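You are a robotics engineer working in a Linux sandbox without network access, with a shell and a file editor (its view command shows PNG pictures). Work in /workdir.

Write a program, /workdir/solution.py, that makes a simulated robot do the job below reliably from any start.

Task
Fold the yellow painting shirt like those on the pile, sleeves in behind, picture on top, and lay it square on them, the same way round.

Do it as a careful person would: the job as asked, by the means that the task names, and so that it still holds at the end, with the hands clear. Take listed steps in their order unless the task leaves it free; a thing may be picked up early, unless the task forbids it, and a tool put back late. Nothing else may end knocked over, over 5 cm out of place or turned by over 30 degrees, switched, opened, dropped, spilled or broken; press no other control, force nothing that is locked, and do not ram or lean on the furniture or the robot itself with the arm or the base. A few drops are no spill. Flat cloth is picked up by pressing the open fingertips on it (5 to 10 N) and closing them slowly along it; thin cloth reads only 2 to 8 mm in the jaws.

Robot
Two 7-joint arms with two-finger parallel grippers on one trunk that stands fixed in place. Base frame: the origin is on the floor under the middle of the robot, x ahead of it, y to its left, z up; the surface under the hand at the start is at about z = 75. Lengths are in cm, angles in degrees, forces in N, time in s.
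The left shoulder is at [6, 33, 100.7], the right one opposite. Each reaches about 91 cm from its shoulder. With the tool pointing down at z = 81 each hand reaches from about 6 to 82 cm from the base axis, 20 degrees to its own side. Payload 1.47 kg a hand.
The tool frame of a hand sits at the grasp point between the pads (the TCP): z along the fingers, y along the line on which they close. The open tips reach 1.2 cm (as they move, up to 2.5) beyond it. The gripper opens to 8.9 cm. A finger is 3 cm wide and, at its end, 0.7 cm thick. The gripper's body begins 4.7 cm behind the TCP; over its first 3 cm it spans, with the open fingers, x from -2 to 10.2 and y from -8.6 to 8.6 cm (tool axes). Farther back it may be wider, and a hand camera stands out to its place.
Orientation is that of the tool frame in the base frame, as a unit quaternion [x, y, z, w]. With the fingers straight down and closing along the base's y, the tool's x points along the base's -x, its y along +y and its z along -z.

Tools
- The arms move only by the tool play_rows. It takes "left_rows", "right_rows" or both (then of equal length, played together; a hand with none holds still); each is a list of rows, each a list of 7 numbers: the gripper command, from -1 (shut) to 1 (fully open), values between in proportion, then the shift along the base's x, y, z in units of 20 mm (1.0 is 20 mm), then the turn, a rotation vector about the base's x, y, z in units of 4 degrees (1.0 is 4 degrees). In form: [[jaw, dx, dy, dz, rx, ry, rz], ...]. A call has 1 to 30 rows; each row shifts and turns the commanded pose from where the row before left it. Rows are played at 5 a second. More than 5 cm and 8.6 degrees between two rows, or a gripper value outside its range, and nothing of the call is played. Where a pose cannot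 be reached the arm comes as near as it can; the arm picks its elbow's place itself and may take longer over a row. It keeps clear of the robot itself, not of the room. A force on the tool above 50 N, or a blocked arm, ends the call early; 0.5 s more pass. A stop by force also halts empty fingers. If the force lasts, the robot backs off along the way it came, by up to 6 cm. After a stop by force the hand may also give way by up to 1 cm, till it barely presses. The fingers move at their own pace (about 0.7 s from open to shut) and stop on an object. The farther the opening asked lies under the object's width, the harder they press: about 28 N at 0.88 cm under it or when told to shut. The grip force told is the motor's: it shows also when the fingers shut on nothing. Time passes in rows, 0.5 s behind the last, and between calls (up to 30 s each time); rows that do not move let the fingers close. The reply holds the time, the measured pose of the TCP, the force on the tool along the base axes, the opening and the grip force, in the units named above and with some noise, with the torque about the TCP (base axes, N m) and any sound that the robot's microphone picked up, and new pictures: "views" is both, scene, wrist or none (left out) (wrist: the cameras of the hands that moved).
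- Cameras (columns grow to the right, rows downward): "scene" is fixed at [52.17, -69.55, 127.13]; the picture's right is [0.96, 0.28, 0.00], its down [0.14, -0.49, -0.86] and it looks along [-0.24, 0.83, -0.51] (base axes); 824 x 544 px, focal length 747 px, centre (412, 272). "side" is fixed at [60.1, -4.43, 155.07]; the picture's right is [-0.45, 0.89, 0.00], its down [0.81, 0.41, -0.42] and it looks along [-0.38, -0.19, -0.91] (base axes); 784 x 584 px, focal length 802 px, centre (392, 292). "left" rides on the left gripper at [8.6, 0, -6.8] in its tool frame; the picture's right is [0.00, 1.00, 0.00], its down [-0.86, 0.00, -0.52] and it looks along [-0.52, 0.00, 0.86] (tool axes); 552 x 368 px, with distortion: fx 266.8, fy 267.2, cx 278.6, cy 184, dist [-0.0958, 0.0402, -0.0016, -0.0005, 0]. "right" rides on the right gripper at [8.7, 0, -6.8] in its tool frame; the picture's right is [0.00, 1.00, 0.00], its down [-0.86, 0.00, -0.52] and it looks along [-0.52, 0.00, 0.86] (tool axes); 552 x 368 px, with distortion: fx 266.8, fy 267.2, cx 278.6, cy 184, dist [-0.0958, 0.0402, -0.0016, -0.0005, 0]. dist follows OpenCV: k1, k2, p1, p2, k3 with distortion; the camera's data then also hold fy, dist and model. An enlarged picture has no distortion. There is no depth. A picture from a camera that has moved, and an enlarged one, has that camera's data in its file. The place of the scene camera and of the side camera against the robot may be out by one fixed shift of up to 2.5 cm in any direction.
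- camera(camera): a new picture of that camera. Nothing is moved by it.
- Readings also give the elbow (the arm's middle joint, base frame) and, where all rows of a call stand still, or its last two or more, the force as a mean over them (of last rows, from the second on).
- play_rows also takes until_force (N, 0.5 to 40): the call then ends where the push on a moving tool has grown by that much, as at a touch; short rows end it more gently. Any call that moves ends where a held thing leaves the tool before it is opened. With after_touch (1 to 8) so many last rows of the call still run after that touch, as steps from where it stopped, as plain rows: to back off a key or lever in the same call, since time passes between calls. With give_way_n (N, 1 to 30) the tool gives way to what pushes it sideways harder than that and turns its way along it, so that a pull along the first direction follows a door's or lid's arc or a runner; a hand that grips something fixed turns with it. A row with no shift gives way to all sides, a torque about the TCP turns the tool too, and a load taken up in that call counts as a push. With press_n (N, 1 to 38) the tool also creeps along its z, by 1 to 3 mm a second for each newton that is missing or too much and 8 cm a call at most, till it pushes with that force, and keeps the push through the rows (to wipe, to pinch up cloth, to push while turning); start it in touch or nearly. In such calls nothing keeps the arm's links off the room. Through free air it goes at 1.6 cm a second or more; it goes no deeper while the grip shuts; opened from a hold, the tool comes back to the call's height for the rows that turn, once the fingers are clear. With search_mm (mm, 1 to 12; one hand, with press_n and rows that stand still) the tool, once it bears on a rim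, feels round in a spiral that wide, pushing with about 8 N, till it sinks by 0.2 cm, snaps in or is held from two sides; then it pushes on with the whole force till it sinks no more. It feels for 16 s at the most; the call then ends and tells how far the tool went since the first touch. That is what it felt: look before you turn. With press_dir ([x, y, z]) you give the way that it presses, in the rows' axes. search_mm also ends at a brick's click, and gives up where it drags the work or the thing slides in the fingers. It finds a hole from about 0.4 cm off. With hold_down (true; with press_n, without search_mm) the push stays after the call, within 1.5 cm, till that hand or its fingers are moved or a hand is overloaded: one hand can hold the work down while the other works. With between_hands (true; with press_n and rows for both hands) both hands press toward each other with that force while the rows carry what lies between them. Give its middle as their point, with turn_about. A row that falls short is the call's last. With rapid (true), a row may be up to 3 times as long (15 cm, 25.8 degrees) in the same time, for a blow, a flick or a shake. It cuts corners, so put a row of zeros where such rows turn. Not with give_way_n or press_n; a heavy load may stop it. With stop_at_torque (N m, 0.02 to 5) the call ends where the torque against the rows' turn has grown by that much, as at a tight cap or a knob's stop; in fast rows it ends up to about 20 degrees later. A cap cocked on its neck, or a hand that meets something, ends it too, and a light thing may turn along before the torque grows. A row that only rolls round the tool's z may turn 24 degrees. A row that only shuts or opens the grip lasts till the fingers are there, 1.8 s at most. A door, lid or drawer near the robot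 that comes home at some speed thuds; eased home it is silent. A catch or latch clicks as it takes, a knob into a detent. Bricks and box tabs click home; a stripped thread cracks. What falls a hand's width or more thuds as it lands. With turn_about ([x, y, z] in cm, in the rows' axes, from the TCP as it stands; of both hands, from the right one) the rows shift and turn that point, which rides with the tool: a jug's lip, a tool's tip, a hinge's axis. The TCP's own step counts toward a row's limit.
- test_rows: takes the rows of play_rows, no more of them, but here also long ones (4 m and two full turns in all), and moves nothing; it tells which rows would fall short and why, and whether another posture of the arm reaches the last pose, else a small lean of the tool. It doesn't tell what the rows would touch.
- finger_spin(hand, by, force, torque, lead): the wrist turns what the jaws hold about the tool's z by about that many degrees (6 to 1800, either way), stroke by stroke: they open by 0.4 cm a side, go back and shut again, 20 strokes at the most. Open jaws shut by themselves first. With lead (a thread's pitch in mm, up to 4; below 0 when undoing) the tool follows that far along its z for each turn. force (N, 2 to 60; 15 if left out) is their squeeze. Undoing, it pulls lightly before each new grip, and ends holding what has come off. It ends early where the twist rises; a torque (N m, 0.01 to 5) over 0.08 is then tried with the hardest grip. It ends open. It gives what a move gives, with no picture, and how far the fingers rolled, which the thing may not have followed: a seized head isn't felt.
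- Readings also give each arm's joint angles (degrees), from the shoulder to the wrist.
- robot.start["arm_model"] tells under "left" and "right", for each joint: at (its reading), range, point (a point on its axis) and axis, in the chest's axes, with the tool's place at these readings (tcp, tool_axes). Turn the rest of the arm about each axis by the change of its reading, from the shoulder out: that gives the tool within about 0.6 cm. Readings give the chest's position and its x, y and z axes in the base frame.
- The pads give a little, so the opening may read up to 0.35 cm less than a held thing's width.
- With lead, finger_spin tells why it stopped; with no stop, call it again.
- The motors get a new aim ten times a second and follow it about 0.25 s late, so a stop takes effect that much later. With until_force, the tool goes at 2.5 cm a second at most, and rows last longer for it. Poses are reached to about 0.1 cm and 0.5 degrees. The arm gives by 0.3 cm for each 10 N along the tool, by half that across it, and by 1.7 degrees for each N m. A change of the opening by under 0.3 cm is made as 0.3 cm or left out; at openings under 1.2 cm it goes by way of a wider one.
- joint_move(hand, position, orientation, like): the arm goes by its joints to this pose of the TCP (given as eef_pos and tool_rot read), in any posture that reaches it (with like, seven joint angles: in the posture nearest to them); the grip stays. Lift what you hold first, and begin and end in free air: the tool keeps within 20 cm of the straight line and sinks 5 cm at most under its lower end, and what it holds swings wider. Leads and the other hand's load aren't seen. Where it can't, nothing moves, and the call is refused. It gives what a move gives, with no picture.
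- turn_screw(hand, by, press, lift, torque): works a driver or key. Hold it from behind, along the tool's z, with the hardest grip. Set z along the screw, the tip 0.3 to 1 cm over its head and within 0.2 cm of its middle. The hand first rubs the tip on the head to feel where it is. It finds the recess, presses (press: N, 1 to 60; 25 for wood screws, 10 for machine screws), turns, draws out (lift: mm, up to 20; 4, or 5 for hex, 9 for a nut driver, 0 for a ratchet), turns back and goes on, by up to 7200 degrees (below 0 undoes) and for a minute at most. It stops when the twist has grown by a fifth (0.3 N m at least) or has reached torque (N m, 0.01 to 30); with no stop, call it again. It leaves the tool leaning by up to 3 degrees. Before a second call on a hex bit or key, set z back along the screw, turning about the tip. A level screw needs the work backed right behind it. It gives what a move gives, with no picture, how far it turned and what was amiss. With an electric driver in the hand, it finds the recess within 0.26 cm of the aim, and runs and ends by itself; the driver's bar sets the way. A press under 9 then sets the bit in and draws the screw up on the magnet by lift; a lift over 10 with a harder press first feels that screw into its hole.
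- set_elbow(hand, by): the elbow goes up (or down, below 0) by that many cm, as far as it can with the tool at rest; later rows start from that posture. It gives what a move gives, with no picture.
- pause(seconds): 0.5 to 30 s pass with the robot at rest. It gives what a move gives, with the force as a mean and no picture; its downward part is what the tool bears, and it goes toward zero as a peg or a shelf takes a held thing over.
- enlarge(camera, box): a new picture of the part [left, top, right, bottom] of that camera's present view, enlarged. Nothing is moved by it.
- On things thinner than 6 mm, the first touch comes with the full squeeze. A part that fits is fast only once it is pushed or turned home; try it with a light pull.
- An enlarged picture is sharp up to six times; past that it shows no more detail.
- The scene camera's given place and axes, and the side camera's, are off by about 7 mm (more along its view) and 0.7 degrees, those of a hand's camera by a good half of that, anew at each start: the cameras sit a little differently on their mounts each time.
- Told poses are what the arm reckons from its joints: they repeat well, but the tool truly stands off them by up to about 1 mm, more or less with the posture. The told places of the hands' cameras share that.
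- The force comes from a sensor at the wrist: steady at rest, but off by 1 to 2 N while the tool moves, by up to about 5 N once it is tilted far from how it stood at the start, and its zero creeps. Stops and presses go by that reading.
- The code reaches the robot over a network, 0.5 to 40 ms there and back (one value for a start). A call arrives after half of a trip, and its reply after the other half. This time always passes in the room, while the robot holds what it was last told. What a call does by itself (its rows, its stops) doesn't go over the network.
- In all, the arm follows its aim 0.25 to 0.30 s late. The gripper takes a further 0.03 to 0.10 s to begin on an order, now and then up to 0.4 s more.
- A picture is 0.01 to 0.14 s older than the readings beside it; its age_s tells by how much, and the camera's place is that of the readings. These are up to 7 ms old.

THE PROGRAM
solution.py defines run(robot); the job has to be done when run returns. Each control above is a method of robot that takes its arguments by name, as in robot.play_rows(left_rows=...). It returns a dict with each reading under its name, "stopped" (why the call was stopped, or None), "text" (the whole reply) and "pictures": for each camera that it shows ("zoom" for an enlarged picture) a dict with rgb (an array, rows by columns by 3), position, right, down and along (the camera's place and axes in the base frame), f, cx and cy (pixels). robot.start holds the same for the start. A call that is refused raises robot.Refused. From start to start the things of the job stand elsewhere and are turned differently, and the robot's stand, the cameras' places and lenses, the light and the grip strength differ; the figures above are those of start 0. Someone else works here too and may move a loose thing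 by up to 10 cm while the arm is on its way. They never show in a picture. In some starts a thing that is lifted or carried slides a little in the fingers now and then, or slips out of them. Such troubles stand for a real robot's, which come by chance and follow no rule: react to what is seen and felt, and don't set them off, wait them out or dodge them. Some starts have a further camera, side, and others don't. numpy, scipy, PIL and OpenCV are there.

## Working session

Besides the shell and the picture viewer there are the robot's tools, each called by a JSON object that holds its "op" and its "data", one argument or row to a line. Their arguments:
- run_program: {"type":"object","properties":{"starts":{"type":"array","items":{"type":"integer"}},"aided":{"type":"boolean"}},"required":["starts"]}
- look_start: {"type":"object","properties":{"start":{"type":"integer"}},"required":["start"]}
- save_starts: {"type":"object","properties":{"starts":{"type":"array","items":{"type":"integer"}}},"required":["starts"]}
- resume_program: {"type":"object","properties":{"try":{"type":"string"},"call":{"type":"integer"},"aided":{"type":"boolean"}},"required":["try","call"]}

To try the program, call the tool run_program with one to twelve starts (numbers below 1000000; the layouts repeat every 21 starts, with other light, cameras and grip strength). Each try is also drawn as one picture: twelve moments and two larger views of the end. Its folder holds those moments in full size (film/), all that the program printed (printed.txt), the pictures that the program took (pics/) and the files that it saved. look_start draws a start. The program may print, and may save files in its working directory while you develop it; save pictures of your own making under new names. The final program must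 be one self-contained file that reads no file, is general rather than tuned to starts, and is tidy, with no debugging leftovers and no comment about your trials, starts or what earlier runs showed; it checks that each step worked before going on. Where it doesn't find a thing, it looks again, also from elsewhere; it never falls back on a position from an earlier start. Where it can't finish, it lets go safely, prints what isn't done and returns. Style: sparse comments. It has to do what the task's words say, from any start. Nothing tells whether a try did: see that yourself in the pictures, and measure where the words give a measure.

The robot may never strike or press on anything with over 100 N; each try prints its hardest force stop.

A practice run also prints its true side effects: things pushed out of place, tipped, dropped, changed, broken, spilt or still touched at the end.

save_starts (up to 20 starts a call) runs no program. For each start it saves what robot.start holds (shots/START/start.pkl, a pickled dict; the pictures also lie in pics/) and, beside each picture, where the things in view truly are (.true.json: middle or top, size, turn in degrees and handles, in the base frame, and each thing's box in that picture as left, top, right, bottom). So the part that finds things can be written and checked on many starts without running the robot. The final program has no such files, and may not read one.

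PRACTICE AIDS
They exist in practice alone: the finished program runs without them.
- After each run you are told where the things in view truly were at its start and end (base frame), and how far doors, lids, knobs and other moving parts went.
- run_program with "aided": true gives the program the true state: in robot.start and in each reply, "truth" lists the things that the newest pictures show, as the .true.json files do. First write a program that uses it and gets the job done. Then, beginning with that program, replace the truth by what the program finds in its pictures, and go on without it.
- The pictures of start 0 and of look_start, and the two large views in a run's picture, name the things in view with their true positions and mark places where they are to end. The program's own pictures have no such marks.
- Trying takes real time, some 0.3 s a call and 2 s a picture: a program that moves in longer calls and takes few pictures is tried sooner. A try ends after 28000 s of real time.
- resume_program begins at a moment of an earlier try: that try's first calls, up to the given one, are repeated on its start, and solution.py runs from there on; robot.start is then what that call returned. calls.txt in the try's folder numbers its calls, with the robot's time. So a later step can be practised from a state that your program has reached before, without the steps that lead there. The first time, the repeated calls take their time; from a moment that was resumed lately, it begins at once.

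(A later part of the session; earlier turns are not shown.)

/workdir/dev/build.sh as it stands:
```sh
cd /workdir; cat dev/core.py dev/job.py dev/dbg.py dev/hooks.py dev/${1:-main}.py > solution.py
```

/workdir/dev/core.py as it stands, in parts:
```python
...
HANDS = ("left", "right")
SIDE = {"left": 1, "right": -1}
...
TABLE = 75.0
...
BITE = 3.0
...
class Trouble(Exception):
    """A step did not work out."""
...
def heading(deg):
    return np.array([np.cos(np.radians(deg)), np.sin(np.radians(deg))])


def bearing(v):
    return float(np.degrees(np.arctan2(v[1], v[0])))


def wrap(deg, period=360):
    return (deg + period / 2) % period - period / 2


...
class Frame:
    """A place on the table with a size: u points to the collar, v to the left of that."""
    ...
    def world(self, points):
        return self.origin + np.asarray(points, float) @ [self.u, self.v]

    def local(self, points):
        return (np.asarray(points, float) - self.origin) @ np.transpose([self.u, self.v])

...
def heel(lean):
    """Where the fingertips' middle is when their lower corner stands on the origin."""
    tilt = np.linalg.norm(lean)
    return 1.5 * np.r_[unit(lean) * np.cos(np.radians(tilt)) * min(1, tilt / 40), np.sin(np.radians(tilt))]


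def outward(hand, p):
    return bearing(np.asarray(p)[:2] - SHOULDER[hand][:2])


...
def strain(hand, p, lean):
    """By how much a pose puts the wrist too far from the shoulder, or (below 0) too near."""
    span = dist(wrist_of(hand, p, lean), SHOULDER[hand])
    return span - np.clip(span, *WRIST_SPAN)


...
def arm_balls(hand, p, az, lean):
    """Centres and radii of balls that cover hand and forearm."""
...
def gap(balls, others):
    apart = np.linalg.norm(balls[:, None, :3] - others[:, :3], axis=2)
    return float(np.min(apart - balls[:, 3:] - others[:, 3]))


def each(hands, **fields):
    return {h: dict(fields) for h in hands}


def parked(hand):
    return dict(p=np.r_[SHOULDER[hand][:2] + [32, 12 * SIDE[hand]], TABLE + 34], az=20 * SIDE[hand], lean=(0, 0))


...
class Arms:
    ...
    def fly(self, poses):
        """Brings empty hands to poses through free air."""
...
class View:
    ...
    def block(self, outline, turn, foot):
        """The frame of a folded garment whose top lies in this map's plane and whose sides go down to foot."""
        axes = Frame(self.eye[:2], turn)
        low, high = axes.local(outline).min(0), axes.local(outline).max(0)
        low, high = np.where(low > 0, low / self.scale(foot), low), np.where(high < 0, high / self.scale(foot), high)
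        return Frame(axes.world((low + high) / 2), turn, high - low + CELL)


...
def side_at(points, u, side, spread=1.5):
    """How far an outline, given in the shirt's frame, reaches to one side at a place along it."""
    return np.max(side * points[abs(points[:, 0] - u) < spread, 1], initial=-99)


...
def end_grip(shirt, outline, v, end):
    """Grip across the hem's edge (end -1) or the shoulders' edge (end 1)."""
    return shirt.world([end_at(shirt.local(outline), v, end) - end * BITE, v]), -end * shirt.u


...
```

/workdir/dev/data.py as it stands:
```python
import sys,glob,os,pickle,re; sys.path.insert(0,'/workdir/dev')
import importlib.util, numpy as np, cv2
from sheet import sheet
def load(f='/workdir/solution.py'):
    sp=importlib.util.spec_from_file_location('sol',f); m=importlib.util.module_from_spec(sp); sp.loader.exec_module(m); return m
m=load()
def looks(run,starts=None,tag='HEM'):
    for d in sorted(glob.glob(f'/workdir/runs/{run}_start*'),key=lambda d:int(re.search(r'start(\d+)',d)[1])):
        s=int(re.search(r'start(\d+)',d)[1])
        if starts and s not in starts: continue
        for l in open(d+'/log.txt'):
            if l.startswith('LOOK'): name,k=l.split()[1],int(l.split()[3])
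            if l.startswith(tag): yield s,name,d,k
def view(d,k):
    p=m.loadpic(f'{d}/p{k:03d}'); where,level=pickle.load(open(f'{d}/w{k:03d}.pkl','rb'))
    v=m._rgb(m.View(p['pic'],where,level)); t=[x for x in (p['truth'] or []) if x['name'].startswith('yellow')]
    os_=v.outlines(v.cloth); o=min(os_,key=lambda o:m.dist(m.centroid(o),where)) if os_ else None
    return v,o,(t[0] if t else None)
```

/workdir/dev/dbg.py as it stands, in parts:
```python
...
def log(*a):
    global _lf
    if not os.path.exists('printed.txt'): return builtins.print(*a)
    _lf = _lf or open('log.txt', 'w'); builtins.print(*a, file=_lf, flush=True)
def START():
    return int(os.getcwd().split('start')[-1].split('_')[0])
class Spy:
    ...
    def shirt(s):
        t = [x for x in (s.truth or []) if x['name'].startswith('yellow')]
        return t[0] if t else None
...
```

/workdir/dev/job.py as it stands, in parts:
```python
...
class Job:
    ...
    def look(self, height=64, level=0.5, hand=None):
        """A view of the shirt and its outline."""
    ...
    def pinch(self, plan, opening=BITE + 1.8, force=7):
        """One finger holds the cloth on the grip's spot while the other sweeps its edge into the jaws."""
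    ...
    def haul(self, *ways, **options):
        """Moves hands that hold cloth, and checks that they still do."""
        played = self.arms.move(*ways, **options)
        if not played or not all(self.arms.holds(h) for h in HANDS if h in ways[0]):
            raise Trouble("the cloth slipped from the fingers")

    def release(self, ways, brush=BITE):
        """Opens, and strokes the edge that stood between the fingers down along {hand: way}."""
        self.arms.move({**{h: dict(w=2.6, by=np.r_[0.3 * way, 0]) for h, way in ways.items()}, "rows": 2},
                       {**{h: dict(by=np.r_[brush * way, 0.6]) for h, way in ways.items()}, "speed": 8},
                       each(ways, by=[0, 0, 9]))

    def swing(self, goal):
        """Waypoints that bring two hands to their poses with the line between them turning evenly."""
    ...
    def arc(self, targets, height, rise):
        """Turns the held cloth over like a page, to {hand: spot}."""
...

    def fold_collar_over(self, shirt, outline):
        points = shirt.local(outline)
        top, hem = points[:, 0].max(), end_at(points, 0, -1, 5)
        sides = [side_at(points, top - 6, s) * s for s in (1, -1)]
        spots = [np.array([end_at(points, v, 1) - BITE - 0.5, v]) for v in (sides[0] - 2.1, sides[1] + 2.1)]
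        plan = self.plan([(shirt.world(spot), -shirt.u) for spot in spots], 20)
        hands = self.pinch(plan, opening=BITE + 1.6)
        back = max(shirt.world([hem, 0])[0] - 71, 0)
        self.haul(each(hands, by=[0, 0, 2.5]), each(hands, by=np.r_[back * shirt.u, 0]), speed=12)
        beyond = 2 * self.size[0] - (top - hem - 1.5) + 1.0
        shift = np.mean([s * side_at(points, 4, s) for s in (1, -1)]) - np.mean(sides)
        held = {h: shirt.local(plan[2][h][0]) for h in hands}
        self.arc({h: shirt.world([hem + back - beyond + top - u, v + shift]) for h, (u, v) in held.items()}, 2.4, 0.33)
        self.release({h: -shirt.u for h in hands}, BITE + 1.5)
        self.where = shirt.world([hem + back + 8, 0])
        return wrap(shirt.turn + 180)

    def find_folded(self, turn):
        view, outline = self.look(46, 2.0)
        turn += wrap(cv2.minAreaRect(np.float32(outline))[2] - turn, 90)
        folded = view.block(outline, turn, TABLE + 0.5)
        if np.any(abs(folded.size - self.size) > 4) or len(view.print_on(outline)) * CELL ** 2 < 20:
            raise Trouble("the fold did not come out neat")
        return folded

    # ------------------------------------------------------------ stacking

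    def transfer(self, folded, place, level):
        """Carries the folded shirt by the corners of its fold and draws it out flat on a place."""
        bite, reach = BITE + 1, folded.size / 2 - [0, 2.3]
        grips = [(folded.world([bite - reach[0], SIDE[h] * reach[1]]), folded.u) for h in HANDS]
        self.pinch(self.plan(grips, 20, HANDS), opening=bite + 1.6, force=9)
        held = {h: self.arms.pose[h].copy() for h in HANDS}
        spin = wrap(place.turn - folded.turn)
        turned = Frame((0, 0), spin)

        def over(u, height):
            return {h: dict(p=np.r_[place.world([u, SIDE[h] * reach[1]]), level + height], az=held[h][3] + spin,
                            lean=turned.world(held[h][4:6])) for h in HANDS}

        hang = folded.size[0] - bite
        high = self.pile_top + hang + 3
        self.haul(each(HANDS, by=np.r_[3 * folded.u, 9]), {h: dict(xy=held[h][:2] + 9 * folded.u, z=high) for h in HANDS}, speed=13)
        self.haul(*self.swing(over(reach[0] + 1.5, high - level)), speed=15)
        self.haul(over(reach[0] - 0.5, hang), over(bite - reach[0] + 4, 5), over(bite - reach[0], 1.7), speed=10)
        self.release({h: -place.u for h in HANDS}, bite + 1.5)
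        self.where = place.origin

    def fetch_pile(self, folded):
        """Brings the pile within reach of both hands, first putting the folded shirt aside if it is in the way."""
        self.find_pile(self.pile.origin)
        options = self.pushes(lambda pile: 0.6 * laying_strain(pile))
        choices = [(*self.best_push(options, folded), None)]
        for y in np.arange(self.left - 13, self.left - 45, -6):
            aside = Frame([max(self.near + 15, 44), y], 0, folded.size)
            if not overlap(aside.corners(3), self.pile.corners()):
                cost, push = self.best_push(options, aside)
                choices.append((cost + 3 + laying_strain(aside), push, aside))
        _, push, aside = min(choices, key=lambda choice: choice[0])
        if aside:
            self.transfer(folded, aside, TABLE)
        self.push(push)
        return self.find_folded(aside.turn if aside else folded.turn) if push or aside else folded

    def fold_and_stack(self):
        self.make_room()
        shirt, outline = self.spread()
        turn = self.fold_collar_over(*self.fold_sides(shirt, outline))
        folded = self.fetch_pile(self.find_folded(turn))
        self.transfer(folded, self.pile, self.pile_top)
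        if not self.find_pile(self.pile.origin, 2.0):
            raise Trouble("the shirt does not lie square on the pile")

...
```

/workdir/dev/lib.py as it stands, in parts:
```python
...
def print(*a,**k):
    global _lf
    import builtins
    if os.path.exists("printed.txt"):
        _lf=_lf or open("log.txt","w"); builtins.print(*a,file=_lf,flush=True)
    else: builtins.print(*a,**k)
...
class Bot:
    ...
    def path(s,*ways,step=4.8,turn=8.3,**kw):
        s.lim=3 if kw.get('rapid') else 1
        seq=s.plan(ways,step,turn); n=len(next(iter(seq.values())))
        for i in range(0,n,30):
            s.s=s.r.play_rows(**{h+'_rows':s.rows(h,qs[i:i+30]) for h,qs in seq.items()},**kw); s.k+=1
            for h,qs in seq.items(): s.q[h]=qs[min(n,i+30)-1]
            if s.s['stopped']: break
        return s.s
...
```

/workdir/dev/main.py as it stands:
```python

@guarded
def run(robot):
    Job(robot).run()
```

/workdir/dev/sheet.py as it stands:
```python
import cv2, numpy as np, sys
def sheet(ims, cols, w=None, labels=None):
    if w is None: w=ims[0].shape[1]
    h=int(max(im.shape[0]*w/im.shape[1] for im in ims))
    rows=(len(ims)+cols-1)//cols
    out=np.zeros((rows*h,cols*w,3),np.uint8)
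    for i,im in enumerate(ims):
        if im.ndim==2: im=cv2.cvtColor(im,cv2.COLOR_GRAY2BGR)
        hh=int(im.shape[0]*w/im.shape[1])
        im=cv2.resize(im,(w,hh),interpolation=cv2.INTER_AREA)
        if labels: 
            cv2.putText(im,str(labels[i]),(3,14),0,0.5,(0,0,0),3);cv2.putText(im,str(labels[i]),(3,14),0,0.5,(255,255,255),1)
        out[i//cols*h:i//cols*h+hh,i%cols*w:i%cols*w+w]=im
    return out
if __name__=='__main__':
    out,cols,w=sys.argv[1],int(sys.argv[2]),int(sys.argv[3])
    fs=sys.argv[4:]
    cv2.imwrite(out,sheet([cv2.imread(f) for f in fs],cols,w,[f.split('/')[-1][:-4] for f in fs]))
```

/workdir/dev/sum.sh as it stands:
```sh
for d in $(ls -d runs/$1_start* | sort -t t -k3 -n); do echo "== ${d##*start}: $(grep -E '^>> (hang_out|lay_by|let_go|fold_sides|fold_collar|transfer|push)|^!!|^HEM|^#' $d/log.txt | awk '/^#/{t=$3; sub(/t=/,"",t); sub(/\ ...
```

```bash
cd /workdir; cat > dev/t5.py <<'E'
import sys; sys.path.insert(0,'/workdir/dev')
from data import *
import itertools
from data import m
def opts(hand, grip, slack, wall, facing, sizes, lim):
    spot, inward = grip
    out = m.outward(hand, spot)
    options = []
    for turn in range(-180, 180, 15):
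        az = out + m.wrap(m.bearing(inward) + 90 + turn - out)
        if abs(m.wrap(turn, 180)) > slack or abs(az - out) > lim: continue
        for size in sizes:
            lean = m.heading(az) * size
            p = np.r_[spot, m.TABLE] + m.heel(lean)
            if m.strain(hand, p, lean) or m.strain(hand, p + [0, 0, 3], lean): continue
            balls = m.arm_balls(hand, p, az, lean)
            cost = 0.6 * abs(m.wrap(turn, 180)) + 0.7 * abs(size) + 0.15 * abs(az)
            options.append((cost, (hand, round(az), size), balls))
    return options
for sizes,lim in (((0, -8, 8, -15, 15, -21, 22, 29, 36, 43, 50),135),((0, -8, 8, -15, 15, -21, 22, -27,29, 36, 43, 50),160)):
  for slack in (15,30,45):
    for line in (0,10,-15):
        best=None
        for x in range(62,90):
            o=[opts(h,(np.array([x,line+6.7*m.SIDE[h]]),np.array([-1.,0])),slack,200,0,sizes,lim) for h in m.HANDS]
            ok=None
            for c in sorted(itertools.product(*o),key=lambda c:c[0][0]+c[1][0]):
                if m.gap(c[0][2],c[1][2])>1: ok=c;break
            if ok: best=(x,ok[0][1],ok[1][1])
        print(lim,slack,line,best)
E
python3 dev/t5.py
python3 - <<'E'
import glob,re,collections,numpy as np
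W=collections.defaultdict(list)
for f in glob.glob('/workdir/runs/022_start*/log.txt'):
    step=None;prev=None
    for l in open(f):
        if l.startswith('>>') and l.split()[1] not in('pinch','lay'): step=l.split()[1]
        if re.match(r'#\d+ pinch',l):
            w=[float(x) for x in re.findall(r'w=([\d.]+)',l)]
            if max(w)<2: W[step]+=w
for k,v in W.items(): print(k,len(v),np.percentile(v,[0,5,25,50,75,100]))
E
```

```text
135 15 0 (80, ('left', -75, 50), ('right', 75, 50))
135 15 10 (77, ('left', -75, 22), ('right', 75, 50))
135 15 -15 (76, ('left', -75, 50), ('right', 75, 8))
135 30 0 (83, ('left', -60, 50), ('right', 60, 50))
135 30 10 (81, ('left', -60, 29), ('right', 60, 50))
135 30 -15 (79, ('left', -60, 50), ('right', 75, 29))
135 45 0 (86, ('left', -45, 50), ('right', 45, 50))
135 45 10 (83, ('left', -45, 29), ('right', 45, 50))
135 45 -15 (80, ('left', -45, 50), ('right', 60, 22))
160 15 0 (80, ('left', -75, 50), ('right', 75, 50))
160 15 10 (77, ('left', -75, 22), ('right', 75, 50))
160 15 -15 (76, ('left', -75, 50), ('right', 75, 8))
160 30 0 (83, ('left', -60, 50), ('right', 60, 50))
160 30 10 (81, ('left', -60, 29), ('right', 60, 50))
160 30 -15 (79, ('left', -60, 50), ('right', 75, 29))
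160 45 0 (86, ('left', -45, 50), ('right', 45, 50))
160 45 10 (83, ('left', -45, 29), ('right', 45, 50))
160 45 -15 (80, ('left', -45, 50), ('right', 60, 22))
hang_out 50 [0.     0.23   0.3125 0.35   0.385  0.48  ]
lay_by_hem 66 [0.23 0.27 0.31 0.35 0.37 0.51]
lay_by_shoulders 28 [0.23   0.2335 0.285  0.32   0.3525 0.45  ]
fold_in 44 [0.23 0.27 0.31 0.34 0.36 0.47]
fold_collar_over 22 [0.     0.1715 0.2325 0.27   0.345  0.47  ]
transfer 18 [0.64   0.657  0.7325 0.785  0.81   0.88  ]
lay_by_sleeves 12 [0.27   0.27   0.3075 0.32   0.3725 0.43  ]
```

```bash
cd /workdir; cp dev/core.py dev/core_v2.py; cp dev/job.py dev/job_v2.py; python3 - <<'E'
import re
s=open('dev/job.py').read()
a=s.index("    def fold_collar_over"); b=s.index("    # ------------------------------------------------------------ stacking")
s=s[:a]+'''    def fold_hem_over(self, shirt, outline):
        points = shirt.local(outline)
        low, high = ([s * side_at(points, u, s) for s in (1, -1)] for u in (3, 35))
        plan = self.plan([end_grip(shirt, outline, v, -1) for v in (low[0] - 2.1, low[1] + 2.1)], 30)
        hands = self.pinch(plan)
        crease = points[:, 0].max() - self.size[0]
        held = {h: shirt.local(plan[2][h][0]) for h in hands}
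        self.arc({h: shirt.world([2 * crease - u - 0.5, v + np.mean(high) - np.mean(low)]) for h, (u, v) in held.items()}, 2.6, 0.38)
        self.release({h: shirt.u for h in hands})
        self.where = shirt.world([crease + self.size[0] / 2, 0])
        return shirt.turn

    def find_folded(self, turn):
        view, outline = self.look(46, 1.5)
        turn += wrap(cv2.minAreaRect(np.float32(outline))[2] - turn, 90)
        folded = view.block(outline, turn, TABLE + 0.5)
        if np.any(abs(folded.size - self.size) > 4):
            raise Trouble("the fold did not come out neat")
        return folded

'''+s[b:]
s=s.replace('''        grips = [(folded.world([bite - reach[0], SIDE[h] * reach[1]]), folded.u) for h in HANDS]
''','''        grips = [(folded.world([bite - reach[0], SIDE[h] * np.sign(folded.u[0]) * reach[1]]), folded.u) for h in HANDS]
''').replace("spin = wrap(place.turn - folded.turn)\n","spin = wrap(place.turn) - wrap(folded.turn, 180)\n").replace("self.fold_collar_over(","self.fold_hem_over(")
open('dev/job.py','w').write(s)
h=open('dev/hooks.py').read().replace('fold_collar_over','fold_hem_over')
h+='''
def restore(robot, run):
    import re
    job = Job(robot); txt = open(f'/workdir/runs/{run}_start{START()}/log.txt').read()
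    job.near, job.wall, job.left = map(float, re.search(r'<< table \\((.*)\\)', txt)[1].split(','))
    job.table = np.array([(job.near, job.left - 96), (job.wall, job.left - 96), (job.wall, job.left), (job.near, job.left)])
    job.collar = float(np.clip(job.near + 2, 27, 36))
    fr = lambda m: Frame(np.array(m[0].split(), float), float(m[1]), np.array(m[2].split(), float))
    ps = re.findall(r'<< find_pile True F\\(\\[(.*?)\\],(.*?),\\[(.*?)\\]', txt.split('>> spread')[0])
    job.home, job.pile, job.pile_top = fr(ps[0]), fr(ps[-1]), 79.2
    job.size = job.home.size - 0.3
    job.where = np.array([job.collar + 22, job.line()])
    return job
'''
open('dev/hooks.py','w').write(h)
open('dev/g1.py','w').write('''
@guarded
def run(robot):
    j = restore(robot, '022')
    outline = j.look(58, 1.0)[1]
    (c, _, a) = cv2.minAreaRect(np.float32(outline))
    f = Frame(c, 180 + wrap(a, 90)); p = f.local(outline)
    f = Frame(f.world([p[:, 0].min(), 0]), f.turn)
    turn = j.fold_hem_over(f, outline)
    folded = j.find_folded(turn)
    j.transfer(folded, Frame([52, j.line()], 10), TABLE)
    j.find_folded(10)
''')
E
sed -i 's/fold_collar|/fold_collar|fold_hem|/' dev/sum.sh; sh dev/build.sh g1; for s in 2 7 9 11 13 18 19; do grep -E "^LOOK" runs/022_start$s/log.txt | grep fold_in | tail -1 | cut -c1-40; done; sed -n 88,96p runs/022_start11/calls.txt | cut -c1-100
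```

```text
LOOK v15_fold_in call 110 corners=[[39.0
LOOK v13_fold_in call 93 corners=[[34.8,
LOOK v13_fold_in call 93 corners=[[28.0,
LOOK v13_fold_in call 95 corners=[[31.5,
LOOK v15_fold_in call 109 corners=[[33.8
LOOK v13_fold_in call 93 corners=[[31.8,
LOOK v13_fold_in call 93 corners=[[29.2,
88 189.4 s enlarge
89 192.2 s play_rows
90 194.2 s play_rows
91 196.4 s play_rows
92 198.5 s play_rows
93 200.3 s play_rows
94 202.1 s play_rows
95 202.1 s enlarge
96 205.1 s play_rows
```

{"op": "resume_program", "data": {
  "try": "022_start11",
  "call": 94,
  "aided": true
}}

```text
start 11: the program ran to its end; ended at 244 s after 20 calls; force stops 0; side effects: none; picture: runs/023_start11/film.png
truly, at the start (base frame, cm): yellow painting shirt middle [59.0, 11.9, 77.6], its own corners (two of the hem, then the upper outer ends) [[60.9, 12.0, 75.1], [55.5, 16.0, 75.1], [52.2, 18.5, 75.5], [67.9, 7.6, 75.1]], the middle of its top edge [54.6, 22.5, 75.1], 24% lying open; folded painting shirt middle [62.6, -22.8, 78.1], turned -106.0 degrees; folded painting shirt middle [63.5, -22.7, 76.0], turned -108.0 degrees
truly, at the end (base frame, cm): yellow painting shirt middle [47.2, 15.1, 76.6], its own corners (two of the hem, then the upper outer ends) [[52.8, 23.5, 76.3], [53.6, 12.9, 75.2], [49.9, 18.3, 76.6], [50.6, 13.0, 76.7]], the middle of its top edge [59.9, 15.8, 75.2], 28% lying open
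```

{"op": "resume_program", "data": {
  "try": "022_start7",
  "call": 92,
  "aided": true
}}

```text
start 7: the program ran to its end; ended at 236 s after 18 calls; force stops 0; side effects: none; picture: runs/024_start7/film.png
truly, at the start (base frame, cm): yellow painting shirt middle [51.5, 2.8, 77.6], its own corners (two of the hem, then the upper outer ends) [[53.2, 2.1, 75.1], [50.0, 7.9, 75.1], [47.9, 11.6, 75.5], [57.9, -4.8, 75.1]], the middle of its top edge [51.8, 14.3, 75.1], 24% lying open; folded painting shirt middle [45.2, -34.8, 78.1], turned -83.0 degrees; folded painting shirt middle [46.4, -33.9, 76.0], turned -85.0 degrees
truly, at the end (base frame, cm): yellow painting shirt middle [49.7, 1.0, 76.5], its own corners (two of the hem, then the upper outer ends) [[56.7, 11.0, 76.0], [56.3, -2.6, 76.2], [55.6, 0.2, 76.1], [54.2, -2.4, 77.0]], the middle of its top edge [61.8, 2.1, 75.2], 30% lying open; folded painting shirt middle [45.2, -34.8, 78.1], turned -83.0 degrees; folded painting shirt middle [46.4, -33.9, 76.0], turned -85.0 degrees
```

{"op": "resume_program", "data": {
  "try": "022_start9",
  "call": 92,
  "aided": true
}}

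```text
start 9: the program ran to its end; ended at 234 s after 20 calls; force stops 0; side effects: none; picture: runs/025_start9/film.png
truly, at the start (base frame, cm): yellow painting shirt middle [48.9, 2.9, 77.6], its own corners (two of the hem, then the upper outer ends) [[50.8, 3.0, 75.1], [45.3, 6.8, 75.1], [41.9, 9.2, 75.5], [58.0, -1.1, 75.1]], the middle of its top edge [44.2, 13.3, 75.1], 24% lying open; folded painting shirt middle [44.8, -38.0, 78.1], turned -102.0 degrees; folded painting shirt middle [45.8, -38.1, 76.0], turned -105.0 degrees
truly, at the end (base frame, cm): yellow painting shirt middle [50.6, 0.6, 76.3], its own corners (two of the hem, then the upper outer ends) [[55.6, 7.4, 75.5], [57.5, -7.7, 77.1], [57.3, -4.5, 75.1], [55.1, 2.4, 78.0]], the middle of its top edge [62.9, 4.1, 75.2], 33% lying open; folded painting shirt middle [44.8, -38.0, 78.1], turned -102.0 degrees; folded painting shirt middle [45.8, -38.1, 76.0], turned -105.0 degrees
```

{"op": "resume_program", "data": {
  "try": "022_start2",
  "call": 109,
  "aided": true
}}

```text
start 2: the program ran to its end; ended at 290 s after 20 calls; force stops 0; side effects: none; picture: runs/026_start2/film.png
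truly, at the start (base frame, cm): yellow painting shirt middle [65.3, -19.6, 77.6], its own corners (two of the hem, then the upper outer ends) [[66.7, -20.9, 75.1], [65.4, -14.3, 75.1], [64.6, -10.2, 75.5], [69.0, -28.8, 75.1]], the middle of its top edge [69.1, -8.8, 75.1], 24% lying open; folded painting shirt middle [53.4, -51.9, 78.1], turned -82.0 degrees; folded painting shirt middle [54.5, -50.9, 76.0], turned -85.0 degrees
truly, at the end (base frame, cm): yellow painting shirt middle [49.5, -10.2, 76.3], its own corners (two of the hem, then the upper outer ends) [[56.7, -1.7, 75.7], [57.0, -12.6, 76.3], [51.8, -4.6, 76.7], [54.1, -9.0, 75.5]], the middle of its top edge [61.2, -6.8, 75.2], 29% lying open
```

```bash
cd /workdir; cat > dev/ex.sh <<'E'
# ex.sh cols width runs... : all saved views of these runs, and short logs
c=$1; w=$2; shift; shift
python3 - $c $w "$@" <<'P'
import sys,glob,os; sys.path.insert(0,'/workdir/dev')
from sheet import *
ims=[];L=[]
for r in sys.argv[3:]:
  for d in sorted(glob.glob(f'/workdir/runs/{r}*')):
    for f in sorted(glob.glob(d+'/v*.jpg')): ims.append(cv2.imread(f)); L.append(d.split('start')[-1]+' '+os.path.basename(f)[:-4])
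cv2.imwrite('/workdir/pics/a.png',sheet(ims,int(sys.argv[1]),int(sys.argv[2]),L))
P
E
sh dev/ex.sh 6 330 023 024 025 026; for r in 023 024 025 026; do echo == $r; grep -E "^#.* (pinch|haul|release)|^>> pinch|find_folded|^!!" runs/${r}_*/log.txt | grep -v "^>> find" | sed -E 's/ J\[[^]]*\]//g; s/ R=[0-9]+//; s/ F\[[^]]*\]//g' | cut -c1-200 | head -7; done
```

```text
== 023
>> pinch call 2 ((63.9,{right:{p:[71.  10.8 76.1],az:89.2,lean:[ 0.7 50. ]},left:{p:[72.6 22.6 75. ],az:89.2,lean:[0. 0.]}},{right:([71.   9.8],[-1.  0.]),left:([72.6 22.6],[-1.  0.])}))
#4 pinch t=207.7(+1.3,3r) |l [74.8 22.6 78.1] e=0.1 w=4.76 |r [73.3  8.8 78.4] e=0.2 w=4.91 
#5 pinch t=209.9(+2.2,8r) |l [72.7 22.6 77.9] e=0.4 w=0.33 |r [71.1  9.3 78.2] e=0.5 w=0.33 
#6 haul t=213.6(+3.7,16r) |l [35.5 22.8 79.5] e=0.7 w=0.33 |r [36.7  8.9 79.8] e=0.5 w=0.33 
#7 release t=215.4(+1.8,6r) |l [32.1 22.9 89.1] e=0.0 w=2.6 |r [33.3  8.9 89.4] e=0.0 w=2.6 
<< find_folded F([43.1 16.8],180,[21.8 18.4]) F([ 62.7 -22.8],-15,[22.2 18.3]) []
>> pinch call 11 ((32.6,{left:{p:[50.  23.7 75. ],az:90.0,lean:[0. 0.]},right:{p:[50.  10.2 75.2],az:-90.0,lean:[0. 8.]}},{left:([50.  23.7],[-1.  0.]),right:([50.   9.9],[-1.  0.])}))
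== 024
>> pinch call 2 ((47.3,{right:{p:[72.4 -2.3 75.5],az:-89.2,lean:[-0.3 21. ]},left:{p:[72.2  9.5 75.2],az:90.8,lean:[ 0.1 -8. ]}},{right:([72.4 -3.1],[-1. -0.]),left:([72.2  9.8],[-1. -0.])}))
#4 pinch t=205.9(+1.1,3r) |l [74.5  9.8 78.5] e=0.2 w=4.8 |r [74.6 -3.2 78.5] e=0.2 w=4.76 
#5 pinch t=208.0(+2.1,8r) |l [72.3  9.5 78. ] e=0.5 w=0.43 |r [72.4 -3.  78. ] e=0.6 w=0.23 
#6 haul t=211.6(+3.6,15r) |l [37.6  9.6 79.7] e=0.6 w=0.43 |r [37.7 -3.4 79.9] e=0.6 w=0.23 
#7 release t=213.6(+2.0,6r) |l [34.2  9.6 89.3] e=0.0 w=2.61 |r [34.4 -3.5 89.5] e=0.1 w=2.57 
<< find_folded F([44.   3.7],181,[22.2 18.7]) F([ 45.2 -35.1],8,[22.6 18.5]) [([45.2, -34.8, 78.1], 7.0), ([46.4, -33.9, 76.0], 5.0)]
>> pinch call 9 ((32.6,{left:{p:[51.  10.8 75. ],az:90.7,lean:[-0.  0.]},right:{p:[51.2 -2.9 75.2],az:-89.3,lean:[-0.1  8. ]}},{left:([51.  10.8],[-1. -0.]),right:([51.2 -3.2],[-1. -0.])}))
== 025
>> pinch call 2 ((27.0,{right:{p:[65.4 -7.4 75. ],az:-89.5,lean:[ 0. -0.]},left:{p:[66.4  7.6 75. ],az:90.5,lean:[-0.  0.]}},{right:([65.4 -7.4],[-1. -0.]),left:([66.4  7.6],[-1. -0.])}))
#4 pinch t=196.4(+1.3,3r) |l [68.7  7.8 78. ] e=0.0 w=4.8 |r [67.7 -7.4 78.1] e=0.1 w=4.88 
#5 pinch t=198.5(+2.1,8r) |l [66.6  7.7 77.8] e=0.4 w=0.33 |r [65.6 -7.5 78. ] e=0.3 w=0.53 
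#6 haul t=202.1(+3.6,15r) |l [32.4  8.1 79.5] e=0.6 w=0.33 |r [33.7 -6.8 79.5] e=0.6 w=0.45 
#7 release t=203.9(+1.8,6r) |l [28.9  8.2 89.1] e=0.1 w=2.55 |r [30.4 -6.9 89.2] e=0.0 w=2.55 
<< find_folded F([38.2  0.8],183,[23.2 20.4]) F([ 45.  -37.3],-11,[22.4 18.5]) []
>> pinch call 9 ((27.0,{left:{p:[45.4  9.  75. ],az:92.9,lean:[-0.  0.]},right:{p:[46.2 -6.7 75. ],az:-87.1,lean:[ 0. -0.]}},{left:([45.4  9. ],[-1.  -0.1]),right:([46.2 -6.7],[-1.  -0.1])}))
== 026
>> pinch call 2 ((86.0,{right:{p:[ 76.5 -16.2  75.4],az:75.0,lean:[ 3.9 14.5]},left:{p:[77.4 -3.6 76.1],az:-75.0,lean:[ 12.9 -48.3]}},{right:([ 76.4 -16.7],[-1.  0.]),left:([77.2 -2.7],[-1.  0.])}))
#4 pinch t=255.7(+2.0,3r) |l [79.1 -1.1 78.4] e=0.2 w=4.83 |r [ 78.4 -17.4  78.3] e=0.0 w=4.76 
#5 pinch t=257.8(+2.1,8r) |l [77.3 -2.6 78. ] e=1.1 w=0.41 |r [ 76.7 -16.6  78.1] e=0.6 w=0.51 
#6 haul t=261.6(+3.8,16r) |l [40.6 -2.  79.8] e=0.5 w=0.37 |r [ 41.5 -16.9  79.6] e=0.9 w=0.44 
#7 release t=264.3(+2.7,6r) |l [37.2 -2.  89.3] e=0.1 w=2.65 |r [ 38.1 -16.9  89.2] e=0.1 w=2.65 
<< find_folded F([ 48.1 -10. ],180,[21.6 19.4]) F([ 53.3 -51.8],9,[22.2 18.3]) []
>> pinch call 11 ((32.6,{left:{p:[54.9 -2.6 75. ],az:90.0,lean:[0. 0.]},right:{p:[ 54.9 -17.1  75.2],az:-90.0,lean:[-0.  8.]}},{left:([54.9 -2.6],[-1.  0.]),right:([ 54.9 -17.4],[-1.  0.])}))
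```

View /workdir/pics/a.png

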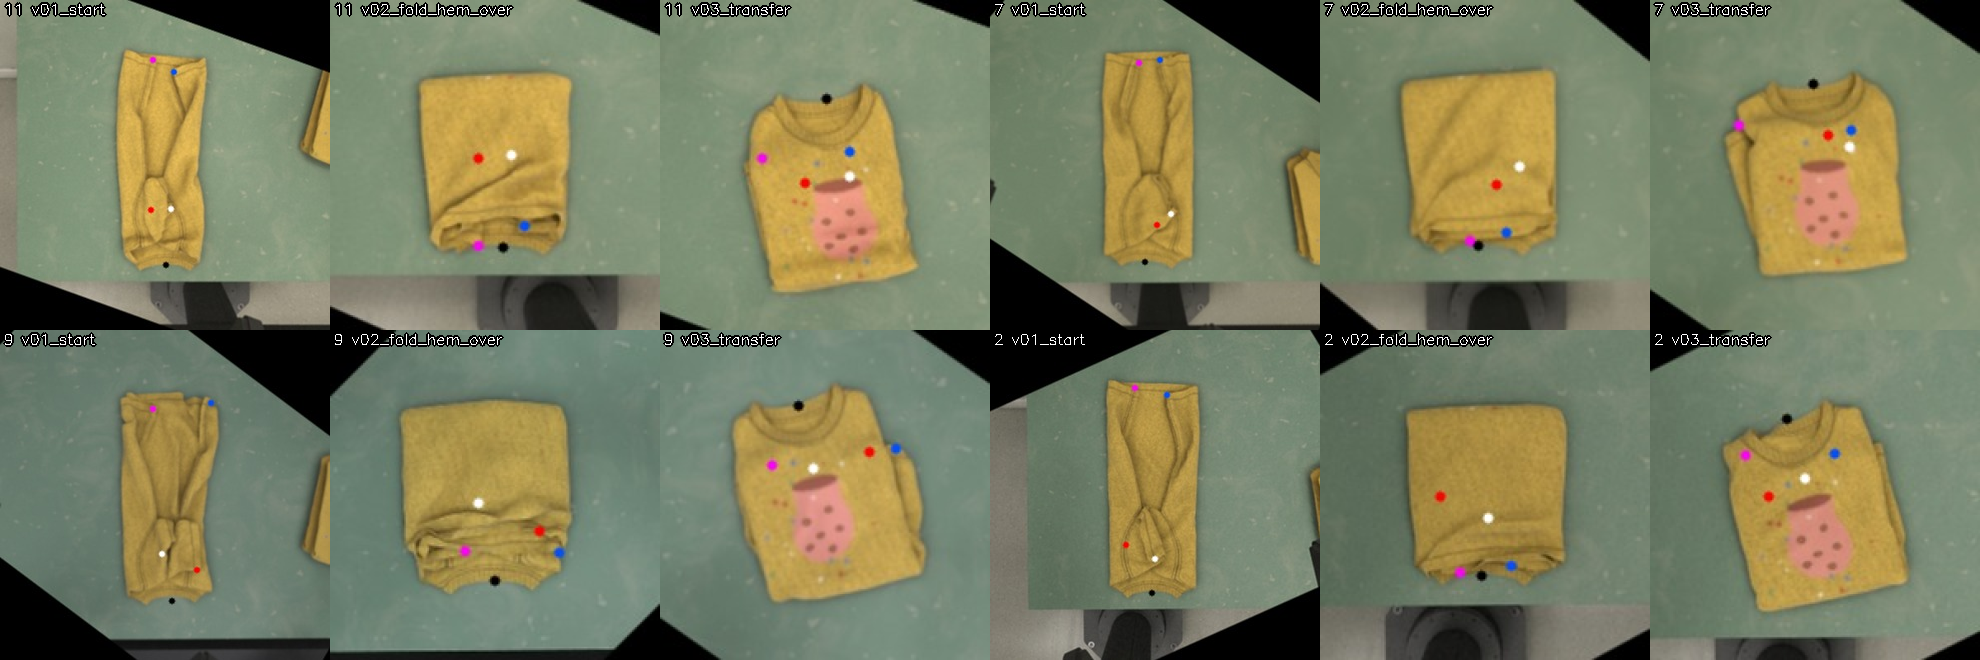

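```bash
cd /workdir; python3 - <<'E'
s=open('dev/job.py').read()
a=s.index("    def transfer"); b=s.index("    def fetch_pile")
s=s[:a]+'''    def transfer(self, folded, place, level):
        """Carries the folded shirt by shoulders and hem together and draws it out on a place, collar away."""
        bite, reach = BITE + 2, folded.size / 2 - [0, 2.5]
        grips = [(folded.world([reach[0] - bite, SIDE[h] * np.sign(folded.u[0]) * reach[1]]), -folded.u) for h in HANDS]
        self.pinch(self.plan(grips, 20, HANDS), opening=bite + 1.4, force=9)
        held = {h: self.arms.pose[h].copy() for h in HANDS}
        spin = wrap(place.turn) - wrap(folded.turn, 180)
        turned = Frame((0, 0), spin)

        def over(u, height):
            return {h: dict(p=np.r_[place.world([u, SIDE[h] * reach[1]]), level + height], az=held[h][3] + spin,
                            lean=turned.world(held[h][4:6])) for h in HANDS}

        hang = folded.size[0] - bite
        high = self.pile_top + hang + 3
        self.haul(each(HANDS, by=np.r_[-3 * folded.u, 9]), {h: dict(xy=held[h][:2] - 9 * folded.u, z=high) for h in HANDS}, speed=13)
        self.haul(*self.swing(over(-reach[0] - 1.5, high - level)), speed=15)
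        self.haul(over(0.5 - reach[0], hang), over(reach[0] - bite - 4, 5), over(reach[0] - bite, 1.7), speed=10)
        self.release({h: place.u for h in HANDS}, bite + 1)
        self.where = place.origin

'''+s[b:]
open('dev/job.py','w').write(s)
g=open('dev/g1.py').read().replace("    j.find_folded(10)\n","    j.find_folded(10)\n    j.arms.fly({h: parked(h) for h in HANDS})\n")
open('dev/g1.py','w').write(g)
E
sh dev/build.sh g1
```

```text
(no output)
```

{"op": "resume_program", "data": {
  "try": "022_start11",
  "call": 94,
  "aided": true
}}

```text
start 11: the program ran to its end; ended at 246 s after 20 calls; force stops 0; side effects: none; picture: runs/027_start11/film.png
truly, at the start (base frame, cm): yellow painting shirt middle [59.0, 11.9, 77.6], its own corners (two of the hem, then the upper outer ends) [[60.9, 12.0, 75.1], [55.5, 16.0, 75.1], [52.2, 18.5, 75.5], [67.9, 7.6, 75.1]], the middle of its top edge [54.6, 22.5, 75.1], 24% lying open; folded painting shirt middle [62.6, -22.8, 78.1], turned -106.0 degrees; folded painting shirt middle [63.5, -22.7, 76.0], turned -108.0 degrees
truly, at the end (base frame, cm): yellow painting shirt middle [49.9, 11.8, 76.9], its own corners (two of the hem, then the upper outer ends) [[59.6, 20.8, 76.9], [60.3, 14.3, 76.2], [47.1, 16.2, 77.2], [34.2, 12.5, 76.1]], the middle of its top edge [53.7, 11.4, 79.8], 30% lying open
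EXC Trouble('the fold did not come out neat')
```

{"op": "resume_program", "data": {
  "try": "022_start7",
  "call": 92,
  "aided": true
}}

```text
start 7: the program ran to its end; ended at 235 s after 18 calls; force stops 0; side effects: none; picture: runs/028_start7/film.png
truly, at the start (base frame, cm): yellow painting shirt middle [51.5, 2.8, 77.6], its own corners (two of the hem, then the upper outer ends) [[53.2, 2.1, 75.1], [50.0, 7.9, 75.1], [47.9, 11.6, 75.5], [57.9, -4.8, 75.1]], the middle of its top edge [51.8, 14.3, 75.1], 24% lying open; folded painting shirt middle [45.2, -34.8, 78.1], turned -83.0 degrees; folded painting shirt middle [46.4, -33.9, 76.0], turned -85.0 degrees
truly, at the end (base frame, cm): yellow painting shirt middle [52.3, -2.4, 76.7], its own corners (two of the hem, then the upper outer ends) [[62.0, 7.0, 76.3], [62.5, 1.1, 76.8], [50.0, 1.6, 78.4], [46.7, -0.9, 79.3]], the middle of its top edge [56.2, -11.8, 75.7], 31% lying open; folded painting shirt middle [45.2, -34.8, 78.1], turned -83.0 degrees; folded painting shirt middle [46.4, -33.9, 76.0], turned -85.0 degrees
EXC Trouble('the fold did not come out neat')
```

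{"op": "resume_program", "data": {
  "try": "022_start9",
  "call": 92,
  "aided": true
}}

```text
start 9: the program ran to its end; ended at 229 s after 19 calls; force stops 0; side effects: none; picture: runs/029_start9/film.png
truly, at the start (base frame, cm): yellow painting shirt middle [48.9, 2.9, 77.6], its own corners (two of the hem, then the upper outer ends) [[50.8, 3.0, 75.1], [45.3, 6.8, 75.1], [41.9, 9.2, 75.5], [58.0, -1.1, 75.1]], the middle of its top edge [44.2, 13.3, 75.1], 24% lying open; folded painting shirt middle [44.8, -38.0, 78.1], turned -102.0 degrees; folded painting shirt middle [45.8, -38.1, 76.0], turned -105.0 degrees
truly, at the end (base frame, cm): yellow painting shirt middle [48.6, 0.9, 76.6], its own corners (two of the hem, then the upper outer ends) [[53.3, 4.5, 75.1], [54.4, -8.9, 76.4], [52.5, -5.7, 75.8], [50.1, 7.6, 76.7]], the middle of its top edge [59.6, 1.4, 75.5], 28% lying open; folded painting shirt middle [44.8, -38.0, 78.1], turned -102.0 degrees; folded painting shirt middle [45.8, -38.1, 76.0], turned -105.0 degrees
```

{"op": "resume_program", "data": {
  "try": "022_start2",
  "call": 109,
  "aided": true
}}

```text
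start 2: the program ran to its end; ended at 294 s after 23 calls; force stops 0; side effects: none; picture: runs/030_start2/film.png
truly, at the start (base frame, cm): yellow painting shirt middle [65.3, -19.6, 77.6], its own corners (two of the hem, then the upper outer ends) [[66.7, -20.9, 75.1], [65.4, -14.3, 75.1], [64.6, -10.2, 75.5], [69.0, -28.8, 75.1]], the middle of its top edge [69.1, -8.8, 75.1], 24% lying open; folded painting shirt middle [53.4, -51.9, 78.1], turned -82.0 degrees; folded painting shirt middle [54.5, -50.9, 76.0], turned -85.0 degrees
truly, at the end (base frame, cm): yellow painting shirt middle [50.8, -9.8, 76.4], its own corners (two of the hem, then the upper outer ends) [[60.4, -5.0, 76.8], [61.1, -11.5, 76.0], [48.3, -4.5, 76.0], [45.2, -10.4, 77.0]], the middle of its top edge [38.5, -9.2, 75.2], 30% lying open; folded painting shirt middle [53.4, -51.9, 78.1], turned -82.0 degrees; folded painting shirt middle [54.5, -50.9, 76.0], turned -85.0 degrees
```

```bash
cd /workdir; sh dev/ex.sh 6 330 027 028 029 030; for r in 027 028 029 030; do echo == $r; awk '/>> transfer/{p=1} p' runs/${r}_*/log.txt | grep -E "^#.* (pinch|haul|release)|^>> pinch|find_folded|^!!|LOOK" | grep -v "^>> find" | sed -E 's/ J\[[^]]*\]//g; s/ R=[0-9]+//; s/ F\[[^]]*\]//g' | cut -c1-150 ; done
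```

```text
== 027
>> pinch call 11 ((44.2,{left:{p:[36.8 23.4 75. ],az:88.8,lean:[0. 0.]},right:{p:[36.4 10.9 75.4],az:-76.2,lean:[-3.6 14.6]}},{left:([36.8 23.4],[ 1. 
#13 pinch t=231.0(+1.1,3r) |l [33.6 23.4 78.1] e=0.1 w=6.36 |r [33.6  9.5 78.3] e=0.1 w=6.36 
#14 pinch t=233.7(+2.7,9r) |l [36.9 23.2 78.2] e=0.2 w=0.4 |r [36.5 10.5 78.5] e=0.3 w=0.44 
#15 haul t=236.2(+2.5,10r) |l [ 45.6  23.2 101.2] e=0.5 w=0.36 |r [ 45.6   9.8 101. ] e=0.6 w=0.4 
#16 haul t=237.7(+1.5,3r) |l [ 38.7  20.2 101.5] e=0.1 w=0.36 |r [ 41.1   6.8 101.5] e=0.1 w=0.4 
#17 haul t=241.5(+3.8,16r) |l [56.9 23.3 79.1] e=0.1 w=0.36 |r [59.3  9.9 79.2] e=0.1 w=0.44 
#18 release t=243.8(+2.3,8r) |l [63.1 24.4 88.7] e=0.1 w=2.64 |r [65.2 10.8 88.6] e=0.1 w=2.64 
LOOK v03_transfer call 20 corners=[[33.9,13.6,75.7],[41.4,5.2,76.9],[62.6,9.6,75.2],[59.4,25.9,75.8]] top_z=82.1 own_corners=[[59.6,20.8,76.9],[60.3,1
!! TROUBLE find_folded the fold did not come out neat
    j.find_folded(10)
  File "solution.py", line 968, in find_folded
== 028
>> pinch call 9 ((32.6,{left:{p:[37.6 10.2 75. ],az:90.9,lean:[-0.  0.]},right:{p:[37.8 -3.  75.2],az:-89.1,lean:[-0.1  8. ]}},{left:([37.6 10.2],[1. 
#11 pinch t=219.4(+1.1,3r) |l [34.5 10.2 78.1] e=0.1 w=6.36 |r [34.7 -3.4 78.2] e=0.0 w=6.36 
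#12 pinch t=221.8(+2.4,9r) |l [37.6 10.  78.2] e=0.2 w=0.43 |r [38.  -3.  78.2] e=0.3 w=0.43 
#13 haul t=224.6(+2.8,11r) |l [ 46.5  10.7 101.4] e=0.6 w=0.43 |r [ 46.8  -3.5 101.4] e=0.6 w=0.43 
#14 haul t=225.9(+1.3,4r) |l [ 38.3   6.3 101.9] e=0.1 w=0.43 |r [ 40.8  -7.2 101.9] e=0.1 w=0.43 
#15 haul t=229.8(+3.9,16r) |l [57.   9.6 79.2] e=0.1 w=0.43 |r [59.2 -4.  79.2] e=0.1 w=0.43 
#16 release t=232.0(+2.2,8r) |l [63.2 10.7 88.8] e=0.1 w=2.57 |r [65.5 -3.  88.8] e=0.0 w=2.65 
LOOK v03_transfer call 18 corners=[[41.7,-6.4,76.7],[49.7,-15.6,75.6],[65.0,-1.6,75.4],[60.7,12.8,75.3]] top_z=81.2 own_corners=[[62.0,7.0,76.3],[62.5
!! TROUBLE find_folded the fold did not come out neat
    j.find_folded(10)
  File "solution.py", line 968, in find_folded
== 029
>> pinch call 9 ((33.8,{left:{p:[31.1  8.  75. ],az:77.2,lean:[0. 0.]},right:{p:[31.7 -7.2 75. ],az:-87.8,lean:[ 0. -0.]}},{left:([31.1  8. ],[1. 0.])
#11 pinch t=211.0(+1.1,3r) |l [28.1  8.8 78.1] e=0.1 w=6.35 |r [28.4 -7.3 78.1] e=0.1 w=6.4 
#12 pinch t=213.5(+2.5,9r) |l [31.1  8.  78. ] e=0.1 w=0.33 |r [31.7 -7.  78.2] e=0.3 w=0.25 
#13 haul t=216.3(+2.8,11r) |l [ 40.    8.6 102.6] e=0.5 w=0.28 |r [ 40.5  -7.  102.6] e=0.5 w=0.25 
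#14 haul t=217.3(+1.0,2r) |l [ 37.6   6.2 103. ] e=0.0 w=0.28 |r [ 40.4  -8.9 103.1] e=0.1 w=0.2 
#15 haul t=221.4(+4.1,17r) |l [57.3  9.6 79.2] e=0.0 w=0.33 |r [59.9 -5.5 79.1] e=0.1 w=0.2 
#16 release t=223.5(+2.1,8r) |l [63.5 10.7 88.7] e=0.1 w=2.6 |r [66.1 -4.4 88.6] e=0.1 w=2.6 
LOOK v03_transfer call 18 corners=[[37.6,8.1,76.3],[41.6,-10.0,76.2],[61.1,-6.0,76.0],[58.9,9.6,76.5]] top_z=79.6 own_corners=[[53.3,4.5,75.1],[54.4,-
<< find_folded F([49.8  0.4],8,[22.7 20.6]) F([ 45.  -37.3],-11,[22.4 18.5]) [([44.8, -38.0, 78.1], -12.0), ([45.8, -38.1, 76.0], -15.0)]
== 030
>> pinch call 11 ((32.6,{left:{p:[42.1 -3.  75. ],az:90.0,lean:[0. 0.]},right:{p:[ 42.1 -17.1  75.2],az:-90.0,lean:[-0.  8.]}},{left:([42.1 -3. ],[ 1.
#13 pinch t=272.7(+1.1,3r) |l [38.8 -3.  78.1] e=0.0 w=6.43 |r [ 38.9 -17.4  78.2] e=0.0 w=6.43 
#14 pinch t=275.2(+2.5,9r) |l [41.9 -3.2 78.2] e=0.2 w=0.61 |r [ 42.1 -17.3  78.2] e=0.1 w=0.44 
#15 haul t=277.8(+2.6,10r) |l [ 50.9  -2.7 100.5] e=0.6 w=0.51 |r [ 51.  -17.6 100.7] e=0.4 w=0.44 
#16 haul t=279.5(+1.7,5r) |l [ 38.8  -5.2 101. ] e=0.1 w=0.51 |r [ 41.2 -19.7 101. ] e=0.1 w=0.44 
#17 haul t=283.3(+3.8,16r) |l [56.3 -2.1 79.1] e=0.1 w=0.51 |r [ 59.  -16.6  79.1] e=0.0 w=0.44 
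#18 release t=285.6(+2.3,8r) |l [62.5 -1.  88.7] e=0.0 w=2.55 |r [ 65.1 -15.5  88.8] e=0.1 w=2.58 
LOOK v03_transfer call 20 corners=[[39.4,-1.4,75.6],[39.2,-18.1,76.1],[62.4,-17.7,75.5],[60.1,-0.1,76.1]] top_z=80.5 own_corners=[[60.4,-5.0,76.8],[61
<< find_folded F([ 49.6 -10.5],4,[24.7 20. ]) F([ 53.3 -51.8],9,[22.2 18.3]) []
```

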